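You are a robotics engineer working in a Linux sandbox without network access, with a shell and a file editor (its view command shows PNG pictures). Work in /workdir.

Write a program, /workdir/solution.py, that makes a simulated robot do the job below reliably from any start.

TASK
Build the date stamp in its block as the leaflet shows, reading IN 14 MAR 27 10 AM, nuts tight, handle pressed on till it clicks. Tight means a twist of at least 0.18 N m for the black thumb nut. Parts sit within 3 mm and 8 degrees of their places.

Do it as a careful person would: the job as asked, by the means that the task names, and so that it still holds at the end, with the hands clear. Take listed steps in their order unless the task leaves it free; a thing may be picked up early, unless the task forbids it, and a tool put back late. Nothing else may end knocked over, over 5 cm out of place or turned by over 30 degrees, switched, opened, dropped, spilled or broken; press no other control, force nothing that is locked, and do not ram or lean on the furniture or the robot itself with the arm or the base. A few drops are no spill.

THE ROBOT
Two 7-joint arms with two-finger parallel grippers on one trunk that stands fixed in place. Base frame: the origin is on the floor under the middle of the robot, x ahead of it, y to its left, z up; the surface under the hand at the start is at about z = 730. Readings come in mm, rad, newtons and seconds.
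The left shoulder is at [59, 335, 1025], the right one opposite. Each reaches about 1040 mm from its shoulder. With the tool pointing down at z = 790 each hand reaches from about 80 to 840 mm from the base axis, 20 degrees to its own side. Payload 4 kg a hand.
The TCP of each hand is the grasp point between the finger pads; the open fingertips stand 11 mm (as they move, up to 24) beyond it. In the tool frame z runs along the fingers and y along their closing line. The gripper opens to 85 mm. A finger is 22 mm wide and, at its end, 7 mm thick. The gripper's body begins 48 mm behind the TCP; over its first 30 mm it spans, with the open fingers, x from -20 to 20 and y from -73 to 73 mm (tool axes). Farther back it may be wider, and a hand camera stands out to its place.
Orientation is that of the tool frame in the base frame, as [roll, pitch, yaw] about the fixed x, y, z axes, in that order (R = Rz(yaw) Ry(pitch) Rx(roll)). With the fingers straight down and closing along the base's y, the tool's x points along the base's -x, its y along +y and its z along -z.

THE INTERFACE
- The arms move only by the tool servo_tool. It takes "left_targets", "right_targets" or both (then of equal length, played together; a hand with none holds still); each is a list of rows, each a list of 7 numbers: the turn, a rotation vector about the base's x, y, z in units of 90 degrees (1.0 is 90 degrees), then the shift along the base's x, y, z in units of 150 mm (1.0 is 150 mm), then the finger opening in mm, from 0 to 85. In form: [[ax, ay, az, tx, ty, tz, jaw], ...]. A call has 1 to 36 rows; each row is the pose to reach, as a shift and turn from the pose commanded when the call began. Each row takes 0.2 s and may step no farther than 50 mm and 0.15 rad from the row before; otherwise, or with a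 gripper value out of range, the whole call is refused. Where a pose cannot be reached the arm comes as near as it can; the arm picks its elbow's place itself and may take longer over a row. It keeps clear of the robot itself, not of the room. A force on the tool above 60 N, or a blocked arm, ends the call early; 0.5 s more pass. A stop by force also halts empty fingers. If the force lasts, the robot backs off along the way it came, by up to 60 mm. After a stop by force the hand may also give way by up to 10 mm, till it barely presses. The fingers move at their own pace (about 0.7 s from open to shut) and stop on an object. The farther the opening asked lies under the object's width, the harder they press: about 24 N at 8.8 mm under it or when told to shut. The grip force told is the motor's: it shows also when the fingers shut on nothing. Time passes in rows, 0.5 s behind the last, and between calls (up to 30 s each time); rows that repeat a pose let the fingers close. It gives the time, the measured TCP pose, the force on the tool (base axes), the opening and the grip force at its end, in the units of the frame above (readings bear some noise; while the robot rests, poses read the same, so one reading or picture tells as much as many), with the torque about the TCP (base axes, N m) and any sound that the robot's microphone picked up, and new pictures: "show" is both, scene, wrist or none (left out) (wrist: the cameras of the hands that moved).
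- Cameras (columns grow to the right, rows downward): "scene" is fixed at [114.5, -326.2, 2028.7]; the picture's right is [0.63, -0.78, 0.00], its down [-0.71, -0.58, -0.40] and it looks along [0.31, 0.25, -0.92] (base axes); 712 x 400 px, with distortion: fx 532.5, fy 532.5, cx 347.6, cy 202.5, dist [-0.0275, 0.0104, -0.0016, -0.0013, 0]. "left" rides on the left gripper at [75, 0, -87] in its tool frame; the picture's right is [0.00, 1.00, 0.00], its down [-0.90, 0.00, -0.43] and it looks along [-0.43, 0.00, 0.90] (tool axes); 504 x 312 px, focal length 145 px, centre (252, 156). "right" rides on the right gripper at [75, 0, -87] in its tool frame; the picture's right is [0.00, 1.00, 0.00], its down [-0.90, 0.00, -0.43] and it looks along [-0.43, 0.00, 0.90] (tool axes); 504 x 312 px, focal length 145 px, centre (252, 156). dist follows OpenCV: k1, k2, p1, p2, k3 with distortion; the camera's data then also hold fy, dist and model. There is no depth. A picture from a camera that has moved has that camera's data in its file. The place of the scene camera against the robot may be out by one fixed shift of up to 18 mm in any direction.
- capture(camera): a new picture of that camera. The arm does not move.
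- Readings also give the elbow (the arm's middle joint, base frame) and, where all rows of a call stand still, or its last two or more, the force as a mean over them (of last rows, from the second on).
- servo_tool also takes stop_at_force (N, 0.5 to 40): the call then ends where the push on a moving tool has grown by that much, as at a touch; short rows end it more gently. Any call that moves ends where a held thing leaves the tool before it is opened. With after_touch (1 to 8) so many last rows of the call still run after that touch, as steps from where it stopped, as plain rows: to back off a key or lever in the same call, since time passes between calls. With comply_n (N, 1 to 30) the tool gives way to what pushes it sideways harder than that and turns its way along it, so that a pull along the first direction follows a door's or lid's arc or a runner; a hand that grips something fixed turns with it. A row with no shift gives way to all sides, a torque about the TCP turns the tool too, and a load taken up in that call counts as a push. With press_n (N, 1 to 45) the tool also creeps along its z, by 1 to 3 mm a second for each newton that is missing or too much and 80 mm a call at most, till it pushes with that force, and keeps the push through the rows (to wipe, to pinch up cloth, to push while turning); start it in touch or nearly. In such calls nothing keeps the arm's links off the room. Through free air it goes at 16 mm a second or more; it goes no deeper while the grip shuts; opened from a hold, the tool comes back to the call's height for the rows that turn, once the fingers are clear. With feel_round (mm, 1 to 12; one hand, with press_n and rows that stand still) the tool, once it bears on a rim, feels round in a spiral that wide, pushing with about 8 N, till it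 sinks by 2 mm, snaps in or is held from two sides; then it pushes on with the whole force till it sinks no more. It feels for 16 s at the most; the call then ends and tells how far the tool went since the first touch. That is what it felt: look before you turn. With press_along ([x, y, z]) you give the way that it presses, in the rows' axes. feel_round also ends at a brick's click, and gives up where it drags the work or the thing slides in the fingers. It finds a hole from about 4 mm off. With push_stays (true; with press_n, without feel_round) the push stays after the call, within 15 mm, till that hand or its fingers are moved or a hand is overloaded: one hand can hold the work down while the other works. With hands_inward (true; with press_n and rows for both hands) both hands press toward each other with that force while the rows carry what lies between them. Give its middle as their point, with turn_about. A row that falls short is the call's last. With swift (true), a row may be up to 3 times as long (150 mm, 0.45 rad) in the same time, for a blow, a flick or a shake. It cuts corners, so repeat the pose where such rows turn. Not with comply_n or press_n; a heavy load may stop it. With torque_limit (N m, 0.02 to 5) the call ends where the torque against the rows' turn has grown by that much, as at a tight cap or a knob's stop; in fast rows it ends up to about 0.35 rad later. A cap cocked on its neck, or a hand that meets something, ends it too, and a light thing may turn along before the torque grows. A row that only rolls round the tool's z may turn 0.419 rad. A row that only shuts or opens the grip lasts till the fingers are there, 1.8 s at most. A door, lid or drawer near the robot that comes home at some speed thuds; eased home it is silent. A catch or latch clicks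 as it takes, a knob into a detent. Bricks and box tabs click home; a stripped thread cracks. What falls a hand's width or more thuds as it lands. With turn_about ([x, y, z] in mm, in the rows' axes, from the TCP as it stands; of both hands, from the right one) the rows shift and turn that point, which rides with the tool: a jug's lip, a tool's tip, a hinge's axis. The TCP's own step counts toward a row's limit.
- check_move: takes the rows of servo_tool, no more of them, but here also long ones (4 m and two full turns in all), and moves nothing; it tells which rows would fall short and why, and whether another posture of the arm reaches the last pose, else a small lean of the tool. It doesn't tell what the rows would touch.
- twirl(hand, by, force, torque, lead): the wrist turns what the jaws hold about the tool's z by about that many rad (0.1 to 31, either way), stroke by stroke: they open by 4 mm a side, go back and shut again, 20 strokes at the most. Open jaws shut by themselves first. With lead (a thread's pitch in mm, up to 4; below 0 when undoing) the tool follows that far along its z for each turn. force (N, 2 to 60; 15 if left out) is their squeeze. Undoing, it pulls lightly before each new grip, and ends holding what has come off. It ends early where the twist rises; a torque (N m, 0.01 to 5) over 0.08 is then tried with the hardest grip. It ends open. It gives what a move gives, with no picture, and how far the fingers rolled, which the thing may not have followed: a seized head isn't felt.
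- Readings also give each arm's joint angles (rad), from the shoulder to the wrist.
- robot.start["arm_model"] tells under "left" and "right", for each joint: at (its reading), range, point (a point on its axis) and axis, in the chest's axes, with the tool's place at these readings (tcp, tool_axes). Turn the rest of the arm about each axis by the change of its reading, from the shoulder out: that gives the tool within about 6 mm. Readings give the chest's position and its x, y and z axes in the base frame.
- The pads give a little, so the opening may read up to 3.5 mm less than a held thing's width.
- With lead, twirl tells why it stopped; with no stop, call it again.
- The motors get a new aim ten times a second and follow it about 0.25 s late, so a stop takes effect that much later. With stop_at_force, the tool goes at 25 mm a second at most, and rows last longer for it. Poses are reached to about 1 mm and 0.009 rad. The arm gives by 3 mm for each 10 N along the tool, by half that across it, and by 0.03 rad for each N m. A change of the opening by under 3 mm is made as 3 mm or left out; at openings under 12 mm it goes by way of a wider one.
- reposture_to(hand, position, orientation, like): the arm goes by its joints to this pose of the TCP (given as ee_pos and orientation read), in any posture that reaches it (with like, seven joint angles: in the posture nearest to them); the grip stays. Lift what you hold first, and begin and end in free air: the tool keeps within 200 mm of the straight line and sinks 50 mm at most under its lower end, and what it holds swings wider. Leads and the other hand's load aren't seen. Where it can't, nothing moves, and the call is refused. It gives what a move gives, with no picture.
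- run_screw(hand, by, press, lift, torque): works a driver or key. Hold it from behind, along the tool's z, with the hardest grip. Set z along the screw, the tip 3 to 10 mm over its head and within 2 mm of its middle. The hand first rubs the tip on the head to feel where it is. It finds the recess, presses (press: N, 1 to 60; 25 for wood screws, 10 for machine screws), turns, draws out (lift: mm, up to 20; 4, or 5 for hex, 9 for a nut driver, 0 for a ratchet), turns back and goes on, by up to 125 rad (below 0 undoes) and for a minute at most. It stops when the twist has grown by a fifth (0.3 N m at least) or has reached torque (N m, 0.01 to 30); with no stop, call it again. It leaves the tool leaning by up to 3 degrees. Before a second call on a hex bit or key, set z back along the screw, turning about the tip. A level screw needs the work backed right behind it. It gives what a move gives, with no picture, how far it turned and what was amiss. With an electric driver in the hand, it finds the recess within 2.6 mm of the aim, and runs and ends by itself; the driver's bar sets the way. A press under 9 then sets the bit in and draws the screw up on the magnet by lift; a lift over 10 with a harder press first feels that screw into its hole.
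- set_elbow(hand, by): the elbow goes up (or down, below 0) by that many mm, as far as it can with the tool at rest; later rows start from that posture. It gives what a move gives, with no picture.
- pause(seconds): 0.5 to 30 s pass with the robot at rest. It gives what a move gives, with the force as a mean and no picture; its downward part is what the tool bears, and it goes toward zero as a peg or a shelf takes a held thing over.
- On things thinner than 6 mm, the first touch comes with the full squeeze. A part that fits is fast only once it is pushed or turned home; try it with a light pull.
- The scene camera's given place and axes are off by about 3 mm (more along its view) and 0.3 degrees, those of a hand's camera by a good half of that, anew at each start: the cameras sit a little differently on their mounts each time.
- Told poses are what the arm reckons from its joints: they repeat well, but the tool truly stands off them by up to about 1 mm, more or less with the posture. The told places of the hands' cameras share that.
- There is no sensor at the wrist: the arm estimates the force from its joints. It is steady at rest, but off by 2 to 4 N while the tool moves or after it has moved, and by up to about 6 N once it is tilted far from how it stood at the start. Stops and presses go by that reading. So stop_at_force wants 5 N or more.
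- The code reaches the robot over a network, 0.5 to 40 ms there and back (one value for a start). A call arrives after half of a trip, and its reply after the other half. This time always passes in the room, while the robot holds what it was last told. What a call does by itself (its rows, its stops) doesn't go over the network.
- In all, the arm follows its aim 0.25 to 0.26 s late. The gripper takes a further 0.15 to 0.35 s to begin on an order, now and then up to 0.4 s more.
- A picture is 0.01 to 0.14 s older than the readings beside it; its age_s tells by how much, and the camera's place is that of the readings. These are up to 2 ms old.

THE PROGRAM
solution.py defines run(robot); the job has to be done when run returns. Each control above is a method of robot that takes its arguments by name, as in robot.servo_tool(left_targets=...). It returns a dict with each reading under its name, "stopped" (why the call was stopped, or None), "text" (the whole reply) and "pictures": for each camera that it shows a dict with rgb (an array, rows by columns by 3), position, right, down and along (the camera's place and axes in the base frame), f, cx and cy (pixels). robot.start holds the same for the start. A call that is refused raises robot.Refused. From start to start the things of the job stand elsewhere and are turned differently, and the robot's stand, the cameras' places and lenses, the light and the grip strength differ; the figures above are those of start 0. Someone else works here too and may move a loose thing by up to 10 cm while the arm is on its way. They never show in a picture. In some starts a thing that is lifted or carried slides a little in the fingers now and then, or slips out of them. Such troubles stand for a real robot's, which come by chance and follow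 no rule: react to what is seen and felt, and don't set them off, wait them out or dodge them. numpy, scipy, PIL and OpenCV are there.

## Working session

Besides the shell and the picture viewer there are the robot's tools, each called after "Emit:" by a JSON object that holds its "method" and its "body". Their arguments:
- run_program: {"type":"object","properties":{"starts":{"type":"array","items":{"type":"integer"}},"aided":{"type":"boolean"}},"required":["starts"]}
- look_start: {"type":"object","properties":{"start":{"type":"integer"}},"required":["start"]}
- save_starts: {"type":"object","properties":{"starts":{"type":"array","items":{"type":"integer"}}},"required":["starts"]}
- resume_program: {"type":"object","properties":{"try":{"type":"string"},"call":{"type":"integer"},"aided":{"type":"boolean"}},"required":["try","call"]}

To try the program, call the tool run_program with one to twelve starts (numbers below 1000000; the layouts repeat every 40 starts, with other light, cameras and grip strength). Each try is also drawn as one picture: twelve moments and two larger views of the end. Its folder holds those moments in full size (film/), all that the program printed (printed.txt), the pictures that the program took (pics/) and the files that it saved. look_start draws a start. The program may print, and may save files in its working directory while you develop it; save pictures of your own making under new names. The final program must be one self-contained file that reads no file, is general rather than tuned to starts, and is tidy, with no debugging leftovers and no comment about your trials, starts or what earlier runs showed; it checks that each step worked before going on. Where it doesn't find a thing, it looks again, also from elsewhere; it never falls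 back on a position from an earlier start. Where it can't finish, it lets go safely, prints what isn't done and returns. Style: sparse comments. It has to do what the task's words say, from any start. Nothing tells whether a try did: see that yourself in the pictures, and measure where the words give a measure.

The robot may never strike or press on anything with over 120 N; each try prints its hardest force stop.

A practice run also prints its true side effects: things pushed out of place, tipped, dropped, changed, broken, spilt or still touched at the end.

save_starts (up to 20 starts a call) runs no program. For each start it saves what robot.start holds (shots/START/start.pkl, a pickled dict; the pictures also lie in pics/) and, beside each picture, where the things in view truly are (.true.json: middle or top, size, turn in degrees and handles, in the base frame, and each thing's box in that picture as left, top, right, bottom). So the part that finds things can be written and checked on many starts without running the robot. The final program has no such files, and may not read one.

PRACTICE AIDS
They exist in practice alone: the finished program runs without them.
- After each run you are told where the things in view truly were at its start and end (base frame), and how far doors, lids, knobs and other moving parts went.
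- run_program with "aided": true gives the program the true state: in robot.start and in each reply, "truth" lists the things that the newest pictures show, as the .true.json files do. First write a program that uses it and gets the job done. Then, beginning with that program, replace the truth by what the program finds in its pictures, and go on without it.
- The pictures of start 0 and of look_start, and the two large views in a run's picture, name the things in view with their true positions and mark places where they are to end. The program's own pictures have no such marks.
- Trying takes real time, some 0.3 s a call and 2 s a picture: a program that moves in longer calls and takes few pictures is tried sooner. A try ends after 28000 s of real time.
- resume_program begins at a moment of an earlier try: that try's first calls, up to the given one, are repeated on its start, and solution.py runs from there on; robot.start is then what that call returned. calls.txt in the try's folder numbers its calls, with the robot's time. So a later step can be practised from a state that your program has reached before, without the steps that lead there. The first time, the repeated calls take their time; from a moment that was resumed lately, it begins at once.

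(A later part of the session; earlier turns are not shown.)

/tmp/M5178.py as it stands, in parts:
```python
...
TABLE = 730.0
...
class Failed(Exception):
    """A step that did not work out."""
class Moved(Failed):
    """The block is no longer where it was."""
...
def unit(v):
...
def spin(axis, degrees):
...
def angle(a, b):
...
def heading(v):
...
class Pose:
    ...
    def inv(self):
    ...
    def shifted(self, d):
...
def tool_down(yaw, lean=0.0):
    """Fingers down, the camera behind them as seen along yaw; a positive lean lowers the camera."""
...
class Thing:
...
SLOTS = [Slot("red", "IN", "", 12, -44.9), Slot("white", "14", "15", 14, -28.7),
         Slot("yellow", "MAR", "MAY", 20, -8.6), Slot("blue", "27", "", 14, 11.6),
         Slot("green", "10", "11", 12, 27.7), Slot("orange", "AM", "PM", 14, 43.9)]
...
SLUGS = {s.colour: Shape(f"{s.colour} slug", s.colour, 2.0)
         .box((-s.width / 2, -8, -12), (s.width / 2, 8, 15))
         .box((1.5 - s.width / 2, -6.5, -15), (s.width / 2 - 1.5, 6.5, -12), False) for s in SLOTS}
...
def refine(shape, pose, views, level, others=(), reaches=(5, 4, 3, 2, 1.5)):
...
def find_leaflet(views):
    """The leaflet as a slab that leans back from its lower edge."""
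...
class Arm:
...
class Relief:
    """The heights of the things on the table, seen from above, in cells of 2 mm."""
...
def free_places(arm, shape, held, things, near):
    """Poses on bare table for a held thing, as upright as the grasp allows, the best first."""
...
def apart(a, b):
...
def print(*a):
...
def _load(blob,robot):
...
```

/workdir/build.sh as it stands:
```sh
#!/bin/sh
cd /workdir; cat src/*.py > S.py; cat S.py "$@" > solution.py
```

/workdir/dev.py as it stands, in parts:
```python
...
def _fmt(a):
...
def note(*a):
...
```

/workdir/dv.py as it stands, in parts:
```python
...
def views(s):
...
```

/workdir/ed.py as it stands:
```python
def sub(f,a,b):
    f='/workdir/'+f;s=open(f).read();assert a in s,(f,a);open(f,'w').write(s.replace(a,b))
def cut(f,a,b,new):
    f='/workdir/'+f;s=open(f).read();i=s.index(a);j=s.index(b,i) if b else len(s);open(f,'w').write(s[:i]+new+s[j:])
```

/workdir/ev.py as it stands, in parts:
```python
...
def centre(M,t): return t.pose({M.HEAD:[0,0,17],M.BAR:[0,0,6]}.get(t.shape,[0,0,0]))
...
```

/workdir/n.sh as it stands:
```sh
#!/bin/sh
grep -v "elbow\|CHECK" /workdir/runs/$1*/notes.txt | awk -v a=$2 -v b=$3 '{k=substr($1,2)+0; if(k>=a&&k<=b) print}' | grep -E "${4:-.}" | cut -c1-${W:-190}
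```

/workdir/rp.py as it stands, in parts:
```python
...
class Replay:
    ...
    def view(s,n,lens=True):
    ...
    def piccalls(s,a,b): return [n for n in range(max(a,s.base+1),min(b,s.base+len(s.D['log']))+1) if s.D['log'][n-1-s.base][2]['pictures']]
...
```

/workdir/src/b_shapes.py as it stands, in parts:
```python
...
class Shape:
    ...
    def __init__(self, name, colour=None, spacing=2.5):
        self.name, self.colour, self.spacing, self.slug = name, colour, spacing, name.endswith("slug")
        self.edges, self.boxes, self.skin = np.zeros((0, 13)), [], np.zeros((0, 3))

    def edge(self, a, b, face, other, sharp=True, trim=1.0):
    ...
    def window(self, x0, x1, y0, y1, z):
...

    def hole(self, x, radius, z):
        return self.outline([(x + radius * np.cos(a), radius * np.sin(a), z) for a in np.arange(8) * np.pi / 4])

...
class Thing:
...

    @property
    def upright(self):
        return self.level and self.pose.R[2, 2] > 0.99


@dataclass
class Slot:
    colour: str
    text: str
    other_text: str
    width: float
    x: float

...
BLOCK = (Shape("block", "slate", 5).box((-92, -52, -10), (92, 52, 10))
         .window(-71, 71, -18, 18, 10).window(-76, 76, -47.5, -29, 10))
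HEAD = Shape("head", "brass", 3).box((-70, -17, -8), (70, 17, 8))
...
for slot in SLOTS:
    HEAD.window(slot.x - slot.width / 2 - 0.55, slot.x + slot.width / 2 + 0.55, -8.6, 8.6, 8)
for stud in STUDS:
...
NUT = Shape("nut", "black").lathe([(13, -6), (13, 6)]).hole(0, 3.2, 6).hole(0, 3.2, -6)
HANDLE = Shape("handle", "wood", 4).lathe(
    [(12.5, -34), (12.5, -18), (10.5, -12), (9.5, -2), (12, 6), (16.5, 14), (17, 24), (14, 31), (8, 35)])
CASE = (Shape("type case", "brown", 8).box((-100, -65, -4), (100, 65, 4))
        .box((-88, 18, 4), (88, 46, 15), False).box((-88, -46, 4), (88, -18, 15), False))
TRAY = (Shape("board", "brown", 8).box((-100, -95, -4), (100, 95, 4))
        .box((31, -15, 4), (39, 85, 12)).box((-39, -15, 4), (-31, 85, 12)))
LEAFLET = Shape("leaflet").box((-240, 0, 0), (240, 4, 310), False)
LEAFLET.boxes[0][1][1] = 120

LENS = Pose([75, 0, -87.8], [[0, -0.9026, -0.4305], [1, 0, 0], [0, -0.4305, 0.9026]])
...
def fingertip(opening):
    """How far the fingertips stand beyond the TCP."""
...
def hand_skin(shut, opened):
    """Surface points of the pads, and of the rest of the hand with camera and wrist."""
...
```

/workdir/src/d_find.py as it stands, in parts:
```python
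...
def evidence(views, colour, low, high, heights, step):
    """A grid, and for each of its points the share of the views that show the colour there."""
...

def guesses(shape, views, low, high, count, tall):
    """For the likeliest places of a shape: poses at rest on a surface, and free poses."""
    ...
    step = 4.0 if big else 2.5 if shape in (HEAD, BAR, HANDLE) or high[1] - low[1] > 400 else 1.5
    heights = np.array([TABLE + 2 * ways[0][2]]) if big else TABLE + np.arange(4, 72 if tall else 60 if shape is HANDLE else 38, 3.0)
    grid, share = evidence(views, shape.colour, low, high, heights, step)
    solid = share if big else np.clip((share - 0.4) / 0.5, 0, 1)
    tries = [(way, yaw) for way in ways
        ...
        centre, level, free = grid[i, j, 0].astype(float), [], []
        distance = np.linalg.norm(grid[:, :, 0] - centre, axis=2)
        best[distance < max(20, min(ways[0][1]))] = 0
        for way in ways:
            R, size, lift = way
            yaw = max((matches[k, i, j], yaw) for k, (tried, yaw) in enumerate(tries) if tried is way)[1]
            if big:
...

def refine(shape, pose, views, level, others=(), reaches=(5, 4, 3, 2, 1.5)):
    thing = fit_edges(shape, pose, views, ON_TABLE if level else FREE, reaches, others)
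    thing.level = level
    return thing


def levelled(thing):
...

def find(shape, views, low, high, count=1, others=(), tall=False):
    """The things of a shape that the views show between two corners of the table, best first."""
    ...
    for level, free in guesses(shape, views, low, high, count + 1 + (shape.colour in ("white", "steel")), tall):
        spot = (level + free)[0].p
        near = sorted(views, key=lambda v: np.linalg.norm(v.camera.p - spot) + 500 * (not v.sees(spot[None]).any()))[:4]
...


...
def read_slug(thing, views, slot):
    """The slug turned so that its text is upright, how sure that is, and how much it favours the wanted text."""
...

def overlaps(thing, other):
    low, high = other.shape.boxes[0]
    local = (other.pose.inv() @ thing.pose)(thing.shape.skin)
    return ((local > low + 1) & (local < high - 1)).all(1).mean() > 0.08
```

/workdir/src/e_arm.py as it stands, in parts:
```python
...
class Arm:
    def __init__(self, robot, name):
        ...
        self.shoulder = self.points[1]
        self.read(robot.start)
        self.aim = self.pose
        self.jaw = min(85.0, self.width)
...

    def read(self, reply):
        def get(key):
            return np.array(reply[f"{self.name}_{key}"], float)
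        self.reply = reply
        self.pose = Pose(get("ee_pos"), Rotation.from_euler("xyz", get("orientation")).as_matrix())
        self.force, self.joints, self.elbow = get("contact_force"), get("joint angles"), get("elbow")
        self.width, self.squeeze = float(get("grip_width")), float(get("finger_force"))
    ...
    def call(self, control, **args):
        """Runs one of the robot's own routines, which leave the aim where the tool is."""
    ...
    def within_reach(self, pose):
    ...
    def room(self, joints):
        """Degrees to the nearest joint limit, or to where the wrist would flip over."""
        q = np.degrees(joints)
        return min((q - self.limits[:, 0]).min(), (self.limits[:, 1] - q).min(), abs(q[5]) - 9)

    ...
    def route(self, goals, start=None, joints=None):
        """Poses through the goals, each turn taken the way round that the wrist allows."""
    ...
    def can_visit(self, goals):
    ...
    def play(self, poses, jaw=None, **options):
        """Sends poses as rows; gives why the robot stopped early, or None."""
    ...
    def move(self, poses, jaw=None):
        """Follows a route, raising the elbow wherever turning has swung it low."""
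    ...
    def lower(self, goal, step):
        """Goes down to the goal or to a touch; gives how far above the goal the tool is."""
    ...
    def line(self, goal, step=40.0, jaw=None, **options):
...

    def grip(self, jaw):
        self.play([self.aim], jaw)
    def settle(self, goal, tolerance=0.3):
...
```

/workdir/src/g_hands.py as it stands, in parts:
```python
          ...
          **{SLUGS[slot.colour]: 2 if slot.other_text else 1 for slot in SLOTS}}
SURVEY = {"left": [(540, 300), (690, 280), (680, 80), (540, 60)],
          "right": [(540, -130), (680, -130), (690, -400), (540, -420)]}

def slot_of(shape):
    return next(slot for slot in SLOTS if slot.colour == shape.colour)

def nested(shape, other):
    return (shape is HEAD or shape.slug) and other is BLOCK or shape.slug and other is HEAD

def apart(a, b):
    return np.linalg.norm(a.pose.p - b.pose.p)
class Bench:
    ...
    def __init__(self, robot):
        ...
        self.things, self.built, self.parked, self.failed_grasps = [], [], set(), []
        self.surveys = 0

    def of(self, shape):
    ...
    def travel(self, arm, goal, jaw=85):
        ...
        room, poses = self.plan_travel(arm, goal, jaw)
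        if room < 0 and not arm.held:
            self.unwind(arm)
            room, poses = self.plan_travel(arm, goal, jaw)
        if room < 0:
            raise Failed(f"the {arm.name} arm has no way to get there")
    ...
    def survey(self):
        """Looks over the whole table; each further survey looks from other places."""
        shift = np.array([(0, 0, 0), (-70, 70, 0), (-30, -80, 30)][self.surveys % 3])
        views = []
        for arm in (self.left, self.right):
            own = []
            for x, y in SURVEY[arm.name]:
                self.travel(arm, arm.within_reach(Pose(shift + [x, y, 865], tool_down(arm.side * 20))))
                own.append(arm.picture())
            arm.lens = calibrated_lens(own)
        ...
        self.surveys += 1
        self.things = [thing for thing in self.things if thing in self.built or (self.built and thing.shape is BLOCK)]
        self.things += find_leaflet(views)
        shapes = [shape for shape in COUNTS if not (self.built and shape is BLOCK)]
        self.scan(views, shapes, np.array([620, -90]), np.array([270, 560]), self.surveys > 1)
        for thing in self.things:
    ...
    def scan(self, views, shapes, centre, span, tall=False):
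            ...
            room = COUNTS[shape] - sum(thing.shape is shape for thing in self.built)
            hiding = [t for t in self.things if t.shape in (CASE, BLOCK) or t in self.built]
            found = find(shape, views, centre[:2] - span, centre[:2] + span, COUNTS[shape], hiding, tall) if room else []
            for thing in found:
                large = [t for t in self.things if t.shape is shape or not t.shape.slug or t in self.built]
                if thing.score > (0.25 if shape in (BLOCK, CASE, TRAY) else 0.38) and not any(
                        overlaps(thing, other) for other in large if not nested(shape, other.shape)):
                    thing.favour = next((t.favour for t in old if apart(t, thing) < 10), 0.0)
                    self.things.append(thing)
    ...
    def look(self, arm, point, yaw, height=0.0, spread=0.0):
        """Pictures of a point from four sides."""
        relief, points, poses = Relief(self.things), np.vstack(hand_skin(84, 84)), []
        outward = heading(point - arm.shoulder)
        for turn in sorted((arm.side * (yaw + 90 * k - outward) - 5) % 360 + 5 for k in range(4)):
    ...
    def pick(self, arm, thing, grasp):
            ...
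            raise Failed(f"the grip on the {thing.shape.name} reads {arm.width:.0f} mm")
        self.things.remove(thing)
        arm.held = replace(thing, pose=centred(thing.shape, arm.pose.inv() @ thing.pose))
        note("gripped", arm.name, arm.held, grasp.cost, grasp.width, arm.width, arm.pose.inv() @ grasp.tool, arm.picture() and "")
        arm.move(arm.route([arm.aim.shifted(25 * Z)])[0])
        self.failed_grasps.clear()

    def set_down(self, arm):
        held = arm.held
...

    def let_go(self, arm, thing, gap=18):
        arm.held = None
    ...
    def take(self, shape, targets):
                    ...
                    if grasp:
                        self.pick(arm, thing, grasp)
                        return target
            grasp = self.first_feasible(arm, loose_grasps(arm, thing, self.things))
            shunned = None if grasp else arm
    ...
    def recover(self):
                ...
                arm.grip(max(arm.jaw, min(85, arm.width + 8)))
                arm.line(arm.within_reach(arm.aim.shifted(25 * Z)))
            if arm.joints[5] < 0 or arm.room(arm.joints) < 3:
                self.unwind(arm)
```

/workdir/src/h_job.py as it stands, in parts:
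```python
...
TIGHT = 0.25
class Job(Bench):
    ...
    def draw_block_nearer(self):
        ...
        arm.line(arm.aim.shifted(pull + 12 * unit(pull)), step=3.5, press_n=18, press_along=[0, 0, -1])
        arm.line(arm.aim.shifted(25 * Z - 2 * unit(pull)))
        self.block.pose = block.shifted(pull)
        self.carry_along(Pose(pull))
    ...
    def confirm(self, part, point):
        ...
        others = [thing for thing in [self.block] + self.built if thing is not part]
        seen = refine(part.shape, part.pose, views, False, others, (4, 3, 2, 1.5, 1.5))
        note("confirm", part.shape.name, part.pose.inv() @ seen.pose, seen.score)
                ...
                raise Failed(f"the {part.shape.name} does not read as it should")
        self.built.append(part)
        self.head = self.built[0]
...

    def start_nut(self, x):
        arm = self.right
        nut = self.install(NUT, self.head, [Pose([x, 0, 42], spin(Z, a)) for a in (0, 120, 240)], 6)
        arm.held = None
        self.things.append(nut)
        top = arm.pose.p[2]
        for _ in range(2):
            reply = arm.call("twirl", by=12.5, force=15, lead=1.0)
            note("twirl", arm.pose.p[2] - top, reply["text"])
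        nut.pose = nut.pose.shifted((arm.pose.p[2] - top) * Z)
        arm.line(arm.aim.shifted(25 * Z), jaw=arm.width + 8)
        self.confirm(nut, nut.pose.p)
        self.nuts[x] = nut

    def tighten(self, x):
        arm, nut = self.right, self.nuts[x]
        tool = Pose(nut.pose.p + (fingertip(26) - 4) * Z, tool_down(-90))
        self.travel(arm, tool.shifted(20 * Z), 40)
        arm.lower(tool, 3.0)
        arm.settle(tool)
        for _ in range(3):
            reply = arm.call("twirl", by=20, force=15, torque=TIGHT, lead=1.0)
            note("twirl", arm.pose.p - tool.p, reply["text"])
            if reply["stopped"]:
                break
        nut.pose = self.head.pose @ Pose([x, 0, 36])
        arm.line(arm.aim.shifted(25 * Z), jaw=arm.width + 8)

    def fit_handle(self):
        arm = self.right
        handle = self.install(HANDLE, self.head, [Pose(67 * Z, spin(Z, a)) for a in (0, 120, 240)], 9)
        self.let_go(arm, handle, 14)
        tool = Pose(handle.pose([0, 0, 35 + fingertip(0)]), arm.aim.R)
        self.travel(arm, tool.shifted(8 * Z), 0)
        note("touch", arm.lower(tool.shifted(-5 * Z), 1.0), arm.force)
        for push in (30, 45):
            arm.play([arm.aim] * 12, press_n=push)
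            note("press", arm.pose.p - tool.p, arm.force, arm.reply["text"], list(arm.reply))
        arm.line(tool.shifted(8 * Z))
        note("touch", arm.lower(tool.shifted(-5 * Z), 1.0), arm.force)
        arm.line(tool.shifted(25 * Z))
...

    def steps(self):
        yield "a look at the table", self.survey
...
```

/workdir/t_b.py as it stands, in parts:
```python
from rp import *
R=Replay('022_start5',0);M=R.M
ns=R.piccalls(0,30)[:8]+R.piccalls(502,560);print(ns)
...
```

```bash
cd /workdir; export OMP_NUM_THREADS=1; ls runs | tr '\n' ' '; cat > t_a.py <<'E'
from rp import *
import re
for run in ['022_start0','022_start2','022_start3','022_start5']:
    R=Replay(run);M=R.M
    cks=sorted(R.D['ck'])
    for l in open(R.dir+'/notes.txt'):
        if ' confirm ' not in l: continue
        n=int(l.split()[0][1:]);nx=[k for k in cks if k>=n]
        if not nx: continue
        J=M._load(R.D['ck'][nx[0]],None);b=J['built'];part=b[-1];others=[J['block']]+b[:-1]
        vs=[R.view(k) for k in R.piccalls(n-16,n)[-4:]]
        def t(p,o=others):
            a=M.refine(p.shape,p.pose,vs,False,o,(1.5,1.5,1.5));c=M.refine(p.shape,p.pose,vs,False,o,(4,3,2,1.5,1.5))
            return '%.2f/%.1f %.2f/%.1f'%(a.score,M.apart(a,p),c.score,M.apart(c,p))
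        s='%s %-12s %s | low4: %s'%(run[-1],part.shape.name,t(part),t(M.replace(part,pose=part.pose.shifted(-4*M.Z))))
        h=b[0]
        if len(b)<7: sl=M.SLOTS[len(b)-1];s+=' | empty %s: %s'%(sl.colour,t(M.Thing(M.SLUGS[sl.colour],h.pose@M.Pose([sl.x,0,7])),[J['block']]+b))
        print(s)
E
python t_a.py
```

```text
002_start1 004_start0 005_start0 006_start0 007_start0 008_start0 009_start0 010_start0 011_start0 012_start1 012_start2 012_start3 012_start5 013_start1 014_start14 014_start2 014_start22 014_start3 014_start5 014_start7 015_start15 016_start15 017_start15 018_start3 019_start0 019_start3 019_start5 020_start0 020_start3 020_start5 021_start0 021_start2 021_start3 021_start5 022_start0 022_start2 022_start3 022_start5 0 head         0.81/0.7 0.81/0.7 | low4: 0.48/1.4 0.81/4.7 | empty red: 0.26/1.6 0.24/1.4
0 red slug     0.47/0.9 0.47/1.0 | low4: 0.35/2.9 0.47/4.6 | empty white: 0.27/0.5 0.27/0.5
0 white slug   0.73/0.5 0.72/0.7 | low4: 0.60/2.5 0.72/4.4 | empty yellow: 0.18/1.0 0.24/2.8
0 yellow slug  0.46/0.6 0.46/0.6 | low4: 0.34/3.1 0.49/5.4 | empty blue: 0.23/0.6 0.26/3.6
0 blue slug    0.68/0.8 0.68/0.8 | low4: 0.49/2.2 0.68/4.5 | empty green: 0.24/0.6 0.30/1.6
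0 green slug   0.70/0.6 0.71/0.7 | low4: 0.44/2.0 0.70/4.3 | empty orange: 0.27/1.3 0.24/1.5
0 orange slug  0.63/0.8 0.64/0.9 | low4: 0.60/4.4 0.64/4.8
0 clamp bar    0.54/0.4 0.54/1.4 | low4: 0.46/1.2 0.54/4.3
0 nut          0.47/1.5 0.48/1.5 | low4: 0.48/2.6 0.48/2.6
0 nut          0.50/2.3 0.49/2.4 | low4: 0.50/1.7 0.50/1.7
2 head         0.78/0.3 0.78/0.3 | low4: 0.66/3.5 0.78/4.3 | empty red: 0.23/1.2 0.23/1.3
2 red slug     0.45/0.9 0.46/0.9 | low4: 0.41/3.0 0.46/4.1 | empty white: 0.23/1.2 0.24/5.5
2 white slug   0.66/0.5 0.66/0.5 | low4: 0.52/2.1 0.66/4.4 | empty yellow: 0.23/1.6 0.22/1.8
3 head         0.82/0.5 0.82/0.6 | low4: 0.49/0.9 0.82/4.5 | empty red: 0.25/1.6 0.25/1.7
3 red slug     0.49/0.6 0.49/0.6 | low4: 0.37/3.0 0.49/4.4 | empty white: 0.26/0.8 0.26/0.8
3 white slug   0.72/0.8 0.72/0.8 | low4: 0.56/2.4 0.72/4.7 | empty yellow: 0.26/1.4 0.32/3.0
3 yellow slug  0.52/0.6 0.54/0.5 | low4: 0.48/4.0 0.53/5.1 | empty blue: 0.27/0.8 0.25/1.4
3 blue slug    0.74/0.6 0.74/0.6 | low4: 0.50/2.0 0.74/4.5 | empty green: 0.26/1.3 0.34/2.6
5 head         0.80/0.4 0.80/0.4 | low4: 0.60/3.0 0.80/4.4 | empty red: 0.28/1.7 0.28/1.8
5 red slug     0.47/0.6 0.48/0.8 | low4: 0.36/0.6 0.47/4.5 | empty white: 0.23/0.5 0.23/0.4
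5 white slug   0.72/1.0 0.73/1.1 | low4: 0.50/1.7 0.72/4.6 | empty yellow: 0.14/0.9 0.20/2.4
5 yellow slug  0.41/0.3 0.46/2.5 | low4: 0.33/3.2 0.46/5.1 | empty blue: 0.24/0.8 0.24/1.0
5 blue slug    0.65/0.5 0.65/0.5 | low4: 0.49/2.0 0.65/4.5 | empty green: 0.25/0.2 0.27/0.9
5 green slug   0.65/0.8 0.65/0.8 | low4: 0.52/2.6 0.65/4.5 | empty orange: 0.29/1.1 0.26/1.9
5 orange slug  0.62/0.8 0.62/0.8 | low4: 0.58/4.6 0.61/4.8
```

```bash
cd /workdir; export OMP_NUM_THREADS=1; cat > t_a.py <<'E'
from ed import *
# shapes
sub('src/b_shapes.py','''self.edges, self.boxes, self.skin = np.zeros((0, 13)), [], np.zeros((0, 3))
''','''self.edges, self.boxes, self.skin, self.hollows = np.zeros((0, 13)), [], np.zeros((0, 3)), []
''')
sub('src/b_shapes.py','''    def hole(self, x''','''    def pocket(self, x0, x1, y0, y1, floor, z):
        self.hollows.append((np.array([x0, y0, floor]), np.array([x1, y1, z])))
        return self.window(x0, x1, y0, y1, z)

    def hole(self, x''')
sub('src/b_shapes.py','.window(-71, 71, -18, 18, 10)','.pocket(-71, 71, -18, 18, 4, 10)')
sub('src/b_shapes.py','HEAD.window(slot.x - slot.width / 2 - 0.55, slot.x + slot.width / 2 + 0.55, -8.6, 8.6, 8)','HEAD.pocket(slot.x - slot.width / 2 - 0.55, slot.x + slot.width / 2 + 0.55, -8.6, 8.6, -8, 8)')
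sub('src/b_shapes.py','''    @property
    def upright(self):
        return self.level and self.pose.R[2, 2] > 0.99
''','''    @property
    def upright(self):
        return self.level and self.pose.R[2, 2] > 0.99

    def contains(self, points):
        """Which of the points lie well inside the main body."""
        local, (low, high) = self.pose.inv()(points), self.shape.boxes[0]
        inside = ((local > low + 1) & (local < high - 1)).all(-1)
        for low, high in self.shape.hollows:
            inside &= ~((local > low - 1) & (local < high + 1)).all(-1)
        return inside
''')
cut('src/d_find.py','def overlaps(',None,'''def overlaps(thing, other):
    return other.contains(thing.pose(thing.shape.skin)).mean() > 0.08
''')
sub('src/d_find.py','def guesses(shape, views, low, high, count, tall):','def guesses(shape, views, low, high, count, others, tall):')
sub('src/d_find.py','''    heights = np.array([TABLE + 2 * ways[0][2]]) if big else TABLE + np.arange(4, 72 if tall else 60 if shape is HANDLE else 38, 3.0)
    grid, share = evidence(views, shape.colour, low, high, heights, step)
''','''    top = 72 if tall else 60 if shape is HANDLE else 38
    heights = TABLE + (np.array([2.0 * ways[0][2]]) if big else np.arange(4, top, 3.0))
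    grid, share = evidence(views, shape.colour, low, high, heights, step)
    for other in others:
        if other.shape in (LEAFLET, HEAD):
            share[other.contains(grid)] = 0
''')
cut('src/d_find.py','def find(shape','        spot = (level','''def find(shape, views, low, high, count=1, others=(), tall=False, hints=()):
    """The things of a shape that the views show between two corners of the table, best first."""
    things = []
    count += 1 + (shape.colour in ("white", "steel"))
    hinted = [([], [hint.pose]) for hint in hints if shape not in (CASE, TRAY, BLOCK)]
    for level, free in [*guesses(shape, views, low, high, count, others, tall), *hinted]:
''')
# hands
cut('src/g_hands.py','SURVEY = ','def slot_of','''SURVEY = {"left": (340, 210, 80, -50), "right": (-180, -310, -440, -570)}


''')
cut('src/g_hands.py','def nested','def apart','')
sub('src/g_hands.py','''        shift = np.array([(0, 0, 0), (-70, 70, 0), (-30, -80, 30)][self.surveys % 3])
''','''        shift, yaw = [((0, 0, 0), 0), ((-90, 65, 0), 20), ((-40, -65, 30), 45)][self.surveys % 3]
''')
sub('src/g_hands.py','''            for x, y in SURVEY[arm.name]:
                self.travel(arm, arm.within_reach(Pose(shift + [x, y, 865], tool_down(arm.side * 20))))
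''','''            for x, y in [(570, y) for y in SURVEY[arm.name]] + [(750, y) for y in SURVEY[arm.name][::-1]]:
                self.travel(arm, arm.within_reach(Pose([x, y, 865], tool_down(arm.side * yaw)).shifted(shift)))
''')
sub('src/g_hands.py','np.array([620, -90]), np.array([270, 560])','np.array([610, -100]), np.array([280, 570])')
sub('src/g_hands.py','''t.shape in (CASE, BLOCK) or t in self.built]
            found = find(shape, views, centre[:2] - span, centre[:2] + span, COUNTS[shape], hiding, tall) if room else []
''','''t.shape in (CASE, BLOCK, LEAFLET) or t in self.built]
            low, high = centre[:2] - span, centre[:2] + span
            found = find(shape, views, low, high, COUNTS[shape], hiding, tall, old) if room else []
''')
sub('src/g_hands.py','''                if thing.score > (0.25 if shape in (BLOCK, CASE, TRAY) else 0.38) and not any(
                        overlaps(thing, other) for other in large if not nested(shape, other.shape)):
''','''                enough = 0.25 if shape in (BLOCK, CASE, TRAY) else 0.38
                if thing.score > enough and not any(overlaps(thing, other) for other in large):
''')
sub('src/g_hands.py','if room < 0 and not arm.held:','if room < 0:')
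sub('src/g_hands.py','''        relief, points, poses = Relief(self.things), np.vstack(hand_skin(84, 84)), []
''','''        if angle(arm.aim.R[:, 2], -Z) > 30 or arm.room(arm.joints) < 0:
            self.travel(arm, arm.within_reach(Pose([point[0], point[1], 890], arm.aim.upright().R)))
        relief, points, poses = Relief(self.things), np.vstack(hand_skin(84, 84)), []
''')
sub('src/g_hands.py','''        self.things.remove(thing)
''','''        self.things.remove(thing)
        self.picked = thing
''')
sub('src/g_hands.py','''        self.surveys = 0
''','''        self.surveys, self.picked = 0, None
''')
sub('src/g_hands.py','''        arm.move(arm.route([arm.aim.shifted(25 * Z)])[0])
        self.failed_grasps.clear()
''','''        arm.move(arm.route([arm.aim.shifted(25 * Z)])[0])
''')
cut('src/g_hands.py','    def set_down','    def let_go','''    def place_for(self, arm):
        held, near = arm.held, (arm.pose.p + [430, -60, TABLE]) / 2
        for pose in free_places(arm, held.shape, held.pose, self.things, near):
            tool = pose @ held.pose.inv()
            if arm.can_visit([tool.shifted(40 * Z), tool]):
                return pose
        return None

    def set_down(self, arm):
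        """Puts the held thing on bare table, as upright as may be, or else back where it was."""
        held, pose = arm.held, self.place_for(arm)
        if not pose:
            self.unwind(arm)
            pose = self.place_for(arm)
        if pose:
            self.failed_grasps.clear()
        pose = pose or self.picked.pose
        tool = pose @ held.pose.inv()
        self.travel(arm, tool.shifted(15 * Z))
        arm.lower(tool.shifted(-3 * Z), 1.5)
        self.let_go(arm, Thing(held.shape, pose, 1.0, True, held.favour))

''')
sub('src/g_hands.py','''                        self.pick(arm, thing, grasp)
                        return target''','''                        self.pick(arm, thing, grasp)
                        self.failed_grasps.clear()
                        return target''')
sub('src/g_hands.py','''                arm.line(arm.within_reach(arm.aim.shifted(25 * Z)))
            if arm.joints[5] < 0 or arm.room(arm.joints) < 3:''','''                arm.rise(25)
            if arm.room(arm.joints) < 3:''')
# arm
sub('src/e_arm.py','abs(q[5]) - 9','q[5] - 9')
sub('src/e_arm.py','''        self.reply = reply
''','''        self.reply = reply
        self.sounds += str(reply.get("heard") or "")
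''')
sub('src/e_arm.py','''        self.read(robot.start)
''','''        self.sounds = ""
        self.read(robot.start)
''')
sub('src/e_arm.py','''    def grip(self''','''    def rise(self, height):
        """Goes straight up; after a push the first part of the way only takes the load off."""
        goal = self.within_reach(self.pose.shifted(height * Z))
        for _ in range(4):
            if not self.line(goal):
                return

    def grip(self''')
# job
sub('src/h_job.py','''        arm.line(arm.aim.shifted(25 * Z - 2 * unit(pull)))
''','''        arm.rise(30)
''')
cut('src/h_job.py','        seen = refine(part.shape, part.pose, views, False','        self.built.append(part)','''        near, far = (refine(part.shape, part.pose, views, False, others, reaches)
                     for reaches in ((1.5, 1.5, 1.5), (4, 3, 2, 1.5, 1.5)))
        seen = far if far.score > near.score + 0.1 else near
        turned_right, margin, part.favour = read_slug(seen, views, slot_of(part.shape)) if part.shape.slug else (seen, 0, 0)
        note("confirm", part.shape.name, part.pose.inv() @ seen.pose, seen.score, turned_right is seen, margin, part.favour)
        if (seen.score < 0.33 and margin < 0.2) or apart(seen, part) > 3 or angle(seen.pose.R[:, 2], Z) > 7:
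            raise Failed(f"the {part.shape.name} does not sit in its place")
        if part.favour < -0.03 or (turned_right is not seen and margin > 0.06):
            raise Failed(f"the {part.shape.name} does not read as it should")
''')
cut('src/h_job.py','    def start_nut','    def steps','''    def start_nut(self, x):
        arm = self.right
        nut = self.install(NUT, self.head, [Pose([x, 0, 42], spin(Z, a)) for a in (0, 120, 240)], 6)
        arm.held = None
        self.things.append(nut)
        for _ in range(2):
            reply = arm.call("twirl", by=12.5, force=15, lead=1.0)
            note("twirl", arm.pose.p, reply["text"])
        nut.pose = nut.pose.shifted(-4 * Z)
        arm.grip(arm.width + 8)
        arm.rise(25)
        self.confirm(nut, nut.pose.p)
        self.nuts[x] = nut

    def tighten(self, x):
        arm, nut = self.right, self.nuts[x]
        tool = Pose(nut.pose.p + (fingertip(26) - 4) * Z, tool_down(heading(nut.pose.p - arm.shoulder) - 135))
        self.travel(arm, tool.shifted(20 * Z), 40)
        if arm.lower(tool, 3.0) > 2.5:
            raise Moved("the fingers met something beside the nut")
        arm.settle(tool)
        for _ in range(4):
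            reply = arm.call("twirl", by=20, force=15, torque=TIGHT, lead=1.0)
            note("twirl", arm.pose.p - tool.p, reply["text"])
            if reply["stopped"]:
                break
        if "torque" not in (reply["stopped"] or ""):
            raise Moved("the nut did not come tight")
        nut.pose = self.head.pose @ Pose([x, 0, 36])
        probe(self, arm, tool)
        arm.grip(arm.width + 8)
        arm.rise(25)

    def fit_handle(self):
        arm = self.right
        handle = self.install(HANDLE, self.head, [Pose(67 * Z, spin(Z, a)) for a in (0, 120, 240)], 9)
        self.let_go(arm, handle, 14)
        tool = Pose(handle.pose([0, 0, 35 + fingertip(0)]), arm.aim.R)
        self.travel(arm, tool.shifted(10 * Z), 0)
        above = arm.lower(tool.shifted(-6 * Z), 1.0)
        note("touch", above, arm.force, arm.sounds)
        if not 1 < above < 11:
            raise Failed("the handle does not stand on its peg")
        for push in (25, 35, 45):
            arm.play([arm.aim] * 12, press_n=push)
            note("press", arm.pose.p - tool.p, arm.force, arm.sounds)
            if "snap" in arm.sounds:
                break
        arm.rise(25)
        if "snap" not in arm.sounds:
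            raise Failed("the handle did not click")
        handle.pose = handle.pose.shifted(-3 * Z)
        self.confirm(handle, handle.pose([0, 0, -20]))

''')
E
python t_a.py; cat >> dev.py <<'E'
def probe(job,arm,tool):
    arm.move(arm.route([Pose(arm.aim.p,tool.R@spin(Z,-15))])[0],40)
    arm.play([arm.aim@Pose(R=spin(Z,a)) for a in (4,8)]);arm.play([arm.aim]*3)
    out=[]
    def m(): out.append('%.1f:%.2f'%(heading(tool.R.T@arm.pose.R[:,0]),arm.reply['right_moment'][2]));return arm.reply['right_moment'][2]
    m();arm.grip(0);arm.play([arm.aim]*3);m0=m()
    for k in range(14):
        arm.play([arm.aim@Pose(R=spin(Z,1.5))]*3)
        if abs(m()-m0)>0.42: break
    arm.grip(40);arm.play([arm.aim]*3);m()
    note('probe',' '.join(out),arm.sounds)
E
cat > t_ev2.py <<'E'
from rp import *
R=Replay('022_start2',260,stop=297,strict=False);M=R.M
b=R.D['ck'][R.n]
J=M._load(b,None)
vs=[R.view(n) for n in R.piccalls(289,297)]
B=M.Job.__new__(M.Job);B.__dict__.update(J)
p=M.Thing(M.SLUGS['yellow'],B.head.pose@M.Pose([-8.6,0,7]),1.0,True)
B.things=[t for t in B.things if t.shape is not p.shape]+[p]
B.scan(vs,[p.shape],p.pose.p,45,True);print([M._fmt(t) for t in B.of(p.shape)])
B.things=[t for t in B.things if t.shape is not p.shape]
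B.scan(vs,[p.shape],p.pose.p,45,True);print([M._fmt(t) for t in B.of(p.shape)])
E
python t_ev2.py
```

```text
Traceback (most recent call last):
  File "/workdir/t_ev2.py", line 5, in <module>
    vs=[R.view(n) for n in R.piccalls(289,297)]
        ~~~~~~^^^
  File "/workdir/rp.py", line 41, in view
    st=M._load(s.D['ck'][max(s.D['ck'])],None);a=st[h];a.read(q)
                                                       ~~~~~~^^^
  File "/tmp/M5217.py", line 741, in read
    self.sounds += str(reply.get("heard") or "")
    ^^^^^^^^^^^
AttributeError: 'Arm' object has no attribute 'sounds'
```

```bash
cd /workdir; export OMP_NUM_THREADS=1; echo 'Arm.sounds=""' >> dev.py; cat > t_a.py <<'E'
from ed import *
sub('src/h_job.py','''        handle.pose = handle.pose.shifted(-3 * Z)
        self.confirm(handle, handle.pose([0, 0, -20]))
''','''        self.built.append(handle)
''')
sub('src/h_job.py','''        arm = self.right
        handle = self.install''','''        arm = self.right
        arm.sounds = ""
        handle = self.install''')
E
python t_a.py; python t_ev2.py; cat > t_b.py <<'E'
from rp import *
import time
R=Replay('022_start5',0);M=R.M
J=M._load(R.D['ck'][0],None);B=M.Job.__new__(M.Job);B.__dict__.update(J)
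vs=[R.view(n) for n in R.piccalls(0,30)[:8]+R.piccalls(502,521)]
t=time.time();B.things=M.find_leaflet(vs);B.scan(vs,list(M.COUNTS),np.array([610,-100]),np.array([280,570]));print(time.time()-t)
for t in B.things: print(M._fmt(t))
E
python t_b.py
```

```text
[]
[]
19.591683387756348
leaflet<810.0 -48.0 730.0|-27.0 21.5 -74.9> s1.00
block<610.3 -84.7 740.0|-0.0 0.0 -7.8> s0.52L
type case<657.4 140.3 734.0|-0.0 0.0 -90.0> s0.68L
board<657.1 -319.2 734.0|-0.0 0.0 -89.9> s0.46L
handle<580.5 -299.1 753.6|-45.5 84.1 78.6> s0.61
nut<580.8 -210.5 738.1|-19.6 1.1 9.3> s0.53
white slug<689.6 175.8 753.0|0.0 -0.0 90.2> s0.84L
yellow slug<625.5 211.7 753.0|0.0 -0.0 90.0> s0.83L
yellow slug<687.8 446.5 740.0|100.5 42.2 -100.5> s0.44L
blue slug<649.4 274.2 737.0|-25.3 87.4 25.3> s0.62L
green slug<689.5 104.0 753.0|-0.0 -0.0 90.3> s0.71L
green slug<732.0 261.6 736.0|-76.4 64.4 76.4> s0.60L
orange slug<625.6 139.8 753.0|0.0 -0.0 90.0> s0.78L
```

```bash
cd /workdir; export OMP_NUM_THREADS=1; cat >> t_ev2.py <<'E'
hid=[t for t in B.things if t.shape in (M.CASE,M.BLOCK,M.LEAFLET) or t in B.built]
for t in M.find(p.shape,vs,p.pose.p-45,p.pose.p+45,2,hid,True,[p]): print(M._fmt(t),[round(o.contains(t.pose(t.shape.skin)).mean(),2) for o in hid])
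E
python t_ev2.py; cat > t_b.py <<'E'
from rp import *
R=Replay('022_start5',0);M=R.M
for ns in (R.piccalls(0,30)[:8],R.piccalls(502,521),R.piccalls(522,541),R.piccalls(502,560)):
    vs=[R.view(n) for n in ns]
    L=M.find_leaflet(vs);print(M._fmt(L[0]))
    lo,hi=np.array([330,-670]),np.array([890,470])
    for l,f in M.guesses(M.BAR,vs,lo,hi,3,L,False): print('  g',[M._fmt(p) for p in l+f])
    print([M._fmt(t) for t in M.find(M.BAR,vs,lo,hi,1,L)])
E
python t_b.py
```

```text
[]
[]
yellow slug<657.8 -96.9 740.0|-126.9 0.7 126.9> s0.88L [np.float64(0.0), np.float64(0.0), np.float64(0.44), np.float64(0.08), np.float64(0.0), np.float64(0.0)]
yellow slug<656.6 -67.2 754.5|-5.6 119.8 123.6> s0.50 [np.float64(0.0), np.float64(0.0), np.float64(0.0), np.float64(0.24), np.float64(0.0), np.float64(0.06)]
yellow slug<670.3 -69.6 766.8|-16.9 5.2 85.6> s0.42 [np.float64(0.0), np.float64(0.0), np.float64(0.0), np.float64(0.14), np.float64(0.0), np.float64(0.0)]
leaflet<810.0 -48.0 730.0|-27.0 21.5 -74.9> s1.00
  g ['<625.0 -125.0 749.4|2.0 -0.1 175.0>']
  g ['<590.0 -122.5 750.1|0.9 -0.1 170.0>']
  g ['<565.0 -117.5 750.6|1.9 -0.2 170.0>']
['clamp bar<584.9 -121.6 752.6|4.1 61.7 161.5> s0.55', 'clamp bar<626.0 -127.6 746.6|-0.9 -8.6 172.3> s0.49', 'clamp bar<568.9 -119.8 747.0|-0.3 -5.4 172.2> s0.48']Traceback (most recent call last):
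  File "/workdir/t_b.py", line 5, in <module>
    L=M.find_leaflet(vs);print(M._fmt(L[0]))
                                      ~^^^
IndexError: list index out of range
```

```bash
cd /workdir; export OMP_NUM_THREADS=1; cat > t_a.py <<'E'
from ed import *
sub('src/d_find.py','''        if other.shape in (LEAFLET, HEAD):
            share[other.contains(grid)] = 0
''','''        if other.shape in (LEAFLET, HEAD):
            share[other.contains(grid)] = 0
        if other.shape is BLOCK and not big:
            share[other.contains(grid[:, :, 0] * [1, 1, 0] + other.pose.p * Z)] *= 0.75
''')
sub('src/d_find.py','''        distance = np.linalg.norm(grid[:, :, 0] - centre, axis=2)
        best[distance < max(20, min(ways[0][1]))] = 0
''','''        distance = np.linalg.norm(grid[:, :, 0] - centre, axis=2)
        (_, size, _), yaw = tries[matches[:, i, j].argmax()]
        covered = (np.abs((grid[:, :, 0] - centre) @ spin(Z, yaw))[..., :2] < np.array(size) / 2).all(2)
        best[covered | (distance < max(20, min(ways[0][1])))] = 0
''')
sub('src/d_find.py','''    thing.level = level
    return thing
''','''    thing.level = level
    thing.score -= 2 * max([0] + [overlap(thing, other) - 0.04 for other in others])
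    return thing
''')
cut('src/d_find.py','def overlaps(',None,'')
sub('src/d_find.py','def refine(','''def overlap(thing, other):
    return other.contains(thing.pose(thing.shape.skin[::3])).mean()


def refine(''')
sub('src/g_hands.py','not any(overlaps(thing, other) for other in large)','all(overlap(thing, other) < 0.08 for other in large)')
sub('src/g_hands.py','''        self.things = [thing for thing in self.things if thing in self.built or (self.built and thing.shape is BLOCK)]
        self.things += find_leaflet(views)
''','''        leaflet = self.of(LEAFLET) or find_leaflet(views)
        self.things = leaflet + self.built + (self.of(BLOCK) if self.built else [])
''')
E
python t_a.py; python t_ev2.py; sed -i 's/L=M.find_leaflet(vs);print(M._fmt(L\[0\]))/L=[t for t in M._load(R.D["ck"][max(R.D["ck"])],None)["things"] if t.shape in (M.BLOCK,M.LEAFLET)]/' t_b.py; python t_b.py; cat ev.py t_ev.py | head -60
```

```text
['yellow slug<662.5 -68.2 759.0|-0.0 0.0 -93.2> s0.45L']
['yellow slug<666.6 -68.9 761.7|-28.4 105.2 109.1> s0.44']
yellow slug<662.5 -68.2 759.0|-0.0 0.0 -93.2> s0.45L [np.float64(0.0), np.float64(0.0), np.float64(0.0), np.float64(0.0), np.float64(0.0), np.float64(0.0)]
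yellow slug<656.0 -105.5 756.7|-85.8 51.6 46.1> s0.23 [np.float64(0.0), np.float64(0.0), np.float64(0.01), np.float64(0.12), np.float64(0.0), np.float64(0.0)]
yellow slug<649.5 -66.7 768.3|-3.5 118.6 127.0> s0.22 [np.float64(0.0), np.float64(0.0), np.float64(0.0), np.float64(0.0), np.float64(0.0), np.float64(0.03)]
  g ['<715.0 -320.0 753.0|0.3 -0.3 90.0>']
  g ['<822.5 -212.5 758.5|1.6 -1.2 105.0>']
  g ['<810.0 -142.5 757.9|-0.6 0.5 100.0>']
['clamp bar<721.8 -318.7 750.0|-0.0 0.0 90.1> s0.56L', 'clamp bar<833.0 -139.5 745.0|-41.9 -51.7 92.3> s0.40', 'clamp bar<855.1 -227.1 733.1|25.4 30.9 99.7> s0.25']
  g ['<595.0 -122.5 751.9|-1.1 0.0 175.0>']
  g ['<785.0 -72.5 760.6|-0.6 0.5 100.0>']
  g ['<470.0 -477.5 747.1|3.7 -7.9 49.9>']
['clamp bar<813.4 -64.0 746.5|-37.0 -48.2 94.7> s0.49', 'clamp bar<467.8 -474.2 748.0|-0.0 0.0 48.4> s0.04L', 'clamp bar<594.1 -119.6 751.8|-0.3 -20.0 171.3> s-0.14']
  g ['<825.0 -222.5 758.9|-0.2 0.2 100.0>']
  g ['<797.5 47.5 753.4|-0.6 0.5 105.0>']
  g ['<715.0 -320.0 753.9|0.6 -0.6 90.0>']
['clamp bar<721.3 -318.1 750.0|-0.0 -0.0 90.1> s0.49L', 'clamp bar<851.2 -224.5 735.5|27.6 32.7 100.7> s0.34', 'clamp bar<796.5 48.8 750.2|-39.4 -52.8 93.3> s0.05']
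  g ['<717.5 -320.0 753.2|0.2 -0.2 90.0>']
  g ['<797.5 50.0 753.8|-0.2 0.1 105.0>']
  g ['<857.5 -225.0 752.5|1.5 -1.3 100.0>']
['clamp bar<721.4 -319.0 750.0|-0.0 -0.0 90.1> s0.65L', 'clamp bar<843.3 -220.8 766.0|-17.8 -29.5 102.8> s0.29', 'clamp bar<797.8 47.5 748.2|-27.3 -40.3 98.4> s-0.28']
"""cases(runs): every logged close look -> (run, n, shape name, prior centre, views, truth)"""
from rp import *
import re
TN={'block':'setting block','head':'stamp head','clamp bar':'clamp bar','nut':'black thumb nut','handle':'stamp handle'}
def tname(s): return TN.get(s,s.replace(' slug',' type slug'))
def centre(M,t): return t.pose({M.HEAD:[0,0,17],M.BAR:[0,0,6]}.get(t.shape,[0,0,0]))
def cases(runs,only='',limit=99):
    for run in runs:
        R=Replay(run);M=R.M;k=0
        for l in open(R.dir+'/notes.txt'):
            m=re.match(r'#(\d+) examined \w+ ([a-z ]+)<(\S+) (\S+) (\S+)\|.*->(.*)',l)
            if not m or not re.search(only,m[2]) or not m[6].strip(): continue
            k+=1
            if k>limit: break
            n=int(m[1]);p=np.array(m.group(3,4,5),float);V=[R.view(i) for i in R.piccalls(n-25,n)[-4:]]
            T=[t for v in V[::-1] for t in (v.truth or []) if t['name']==tname(m[2]) and np.linalg.norm(t['centre']-p)<35]
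            J=M._load(R.D['ck'][max(c for c in R.D['ck'] if c<=n)],None)
            yield R,n,M._SHAPES[m[2]],p,V,(T[0] if T else None),J
from ev import *
bad=N=0
for R,n,sh,p,V,T,J in cases(sys.argv[2:],sys.argv[1],14):
    M=R.M;r=135 if sh in(M.HEAD,M.BAR,M.BLOCK) else 70 if sh is M.HANDLE else 45
    F=M.find(sh,V,p[:2]-r,p[:2]+r,1,[x for x in J['things'] if x.shape in(M.CASE,M.BLOCK) and x.shape is not sh],p[2]>758)
    if not T: continue
    N+=1
    if not F: print(R.dir[-10:],n,sh.name,'none');continue
    t=min(F,key=lambda t:np.linalg.norm(t.pose.p-p));tilt=M.angle(t.pose.R[:,2],M.Z);d=centre(M,t)-T['centre']
    dt=tilt-T['tilt'] if sh is not M.NUT else tilt-min(T['tilt'],180-T['tilt'])
    if np.linalg.norm(d)>2 or abs(dt)>4: print(R.dir[-10:],n,M._fmt(t),'tilt %d/%d'%(tilt,T['tilt']),d)
print(N,'cases')
```

```bash
cd /workdir; export OMP_NUM_THREADS=1; cat > t_a.py <<'E'
from ed import *
sub('src/b_shapes.py','''LEAFLET.boxes[0][1][1] = 120
''','''LEAFLET.boxes = [(np.array([-240, -8, -10]), np.array([240, 120, 310]))]
''')
sub('src/d_find.py','''count += 1 + (shape.colour in ("white", "steel"))''','''count += 3 if shape.colour in ("white", "steel") else 1''')
E
python t_a.py; python t_b.py | grep -v "  g"; time python t_ev.py . 022_start2 022_start5; ./build.sh dev.py
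```

```text
['clamp bar<721.8 -318.7 750.0|-0.0 0.0 90.1> s0.56L', 'clamp bar<830.7 -137.8 746.4|-36.7 -39.9 94.5> s-0.24', 'clamp bar<791.6 46.1 745.0|-47.6 -58.9 89.3> s-0.36', 'clamp bar<854.4 -227.8 730.7|33.3 41.2 96.7> s-0.58']
['clamp bar<810.2 -70.0 750.4|-53.9 -71.5 84.3> s0.40', 'clamp bar<467.8 -474.2 748.0|-0.0 0.0 48.4> s0.04L', 'clamp bar<442.8 -477.6 751.9|2.5 -15.7 78.6> s0.05', 'clamp bar<594.1 -119.6 751.8|-0.3 -20.0 171.3> s-0.14']
['clamp bar<721.3 -318.1 750.0|-0.0 -0.0 90.1> s0.49L', 'clamp bar<785.9 39.5 753.6|-19.7 -28.2 101.0> s0.33', 'clamp bar<810.3 -32.4 743.0|-37.5 -45.8 94.4> s-0.68', 'clamp bar<852.3 -225.7 732.9|31.3 39.1 97.0> s-0.48']
['clamp bar<721.4 -319.0 750.0|-0.0 -0.0 90.1> s0.65L', 'clamp bar<848.8 -226.4 747.1|-30.1 -43.5 97.8> s0.21', 'clamp bar<789.1 44.9 747.7|-25.2 -24.5 98.3> s-0.15', 'clamp bar<812.1 -26.9 731.6|22.7 29.3 98.4> s-0.91']
022_start2 297 yellow slug<666.5 -69.8 762.0|-28.2 105.2 109.1> s0.46 tilt 86/0 [ 4.52 -1.84  2.99]
022_start2 307 yellow slug<665.0 -66.0 761.2|-51.1 -66.1 58.4> s0.34 tilt 79/0 [2.97 2.   2.24]
022_start2 317 yellow slug<669.5 -69.3 752.0|2.5 126.1 126.1> s0.45L tilt 90/0 [ 7.51 -1.26 -7.  ]
022_start2 329 yellow slug<668.8 -69.3 753.9|-8.3 -123.4 -127.0> s0.44 tilt 88/0 [ 6.84 -1.32 -5.14]
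022_start2 341 yellow slug<668.7 -69.6 752.9|-8.9 -124.3 -125.9> s0.46 tilt 89/0 [ 6.67 -1.63 -6.1 ]
28 cases
real	0m20.690s
user	0m20.439s
sys	0m0.131s
```

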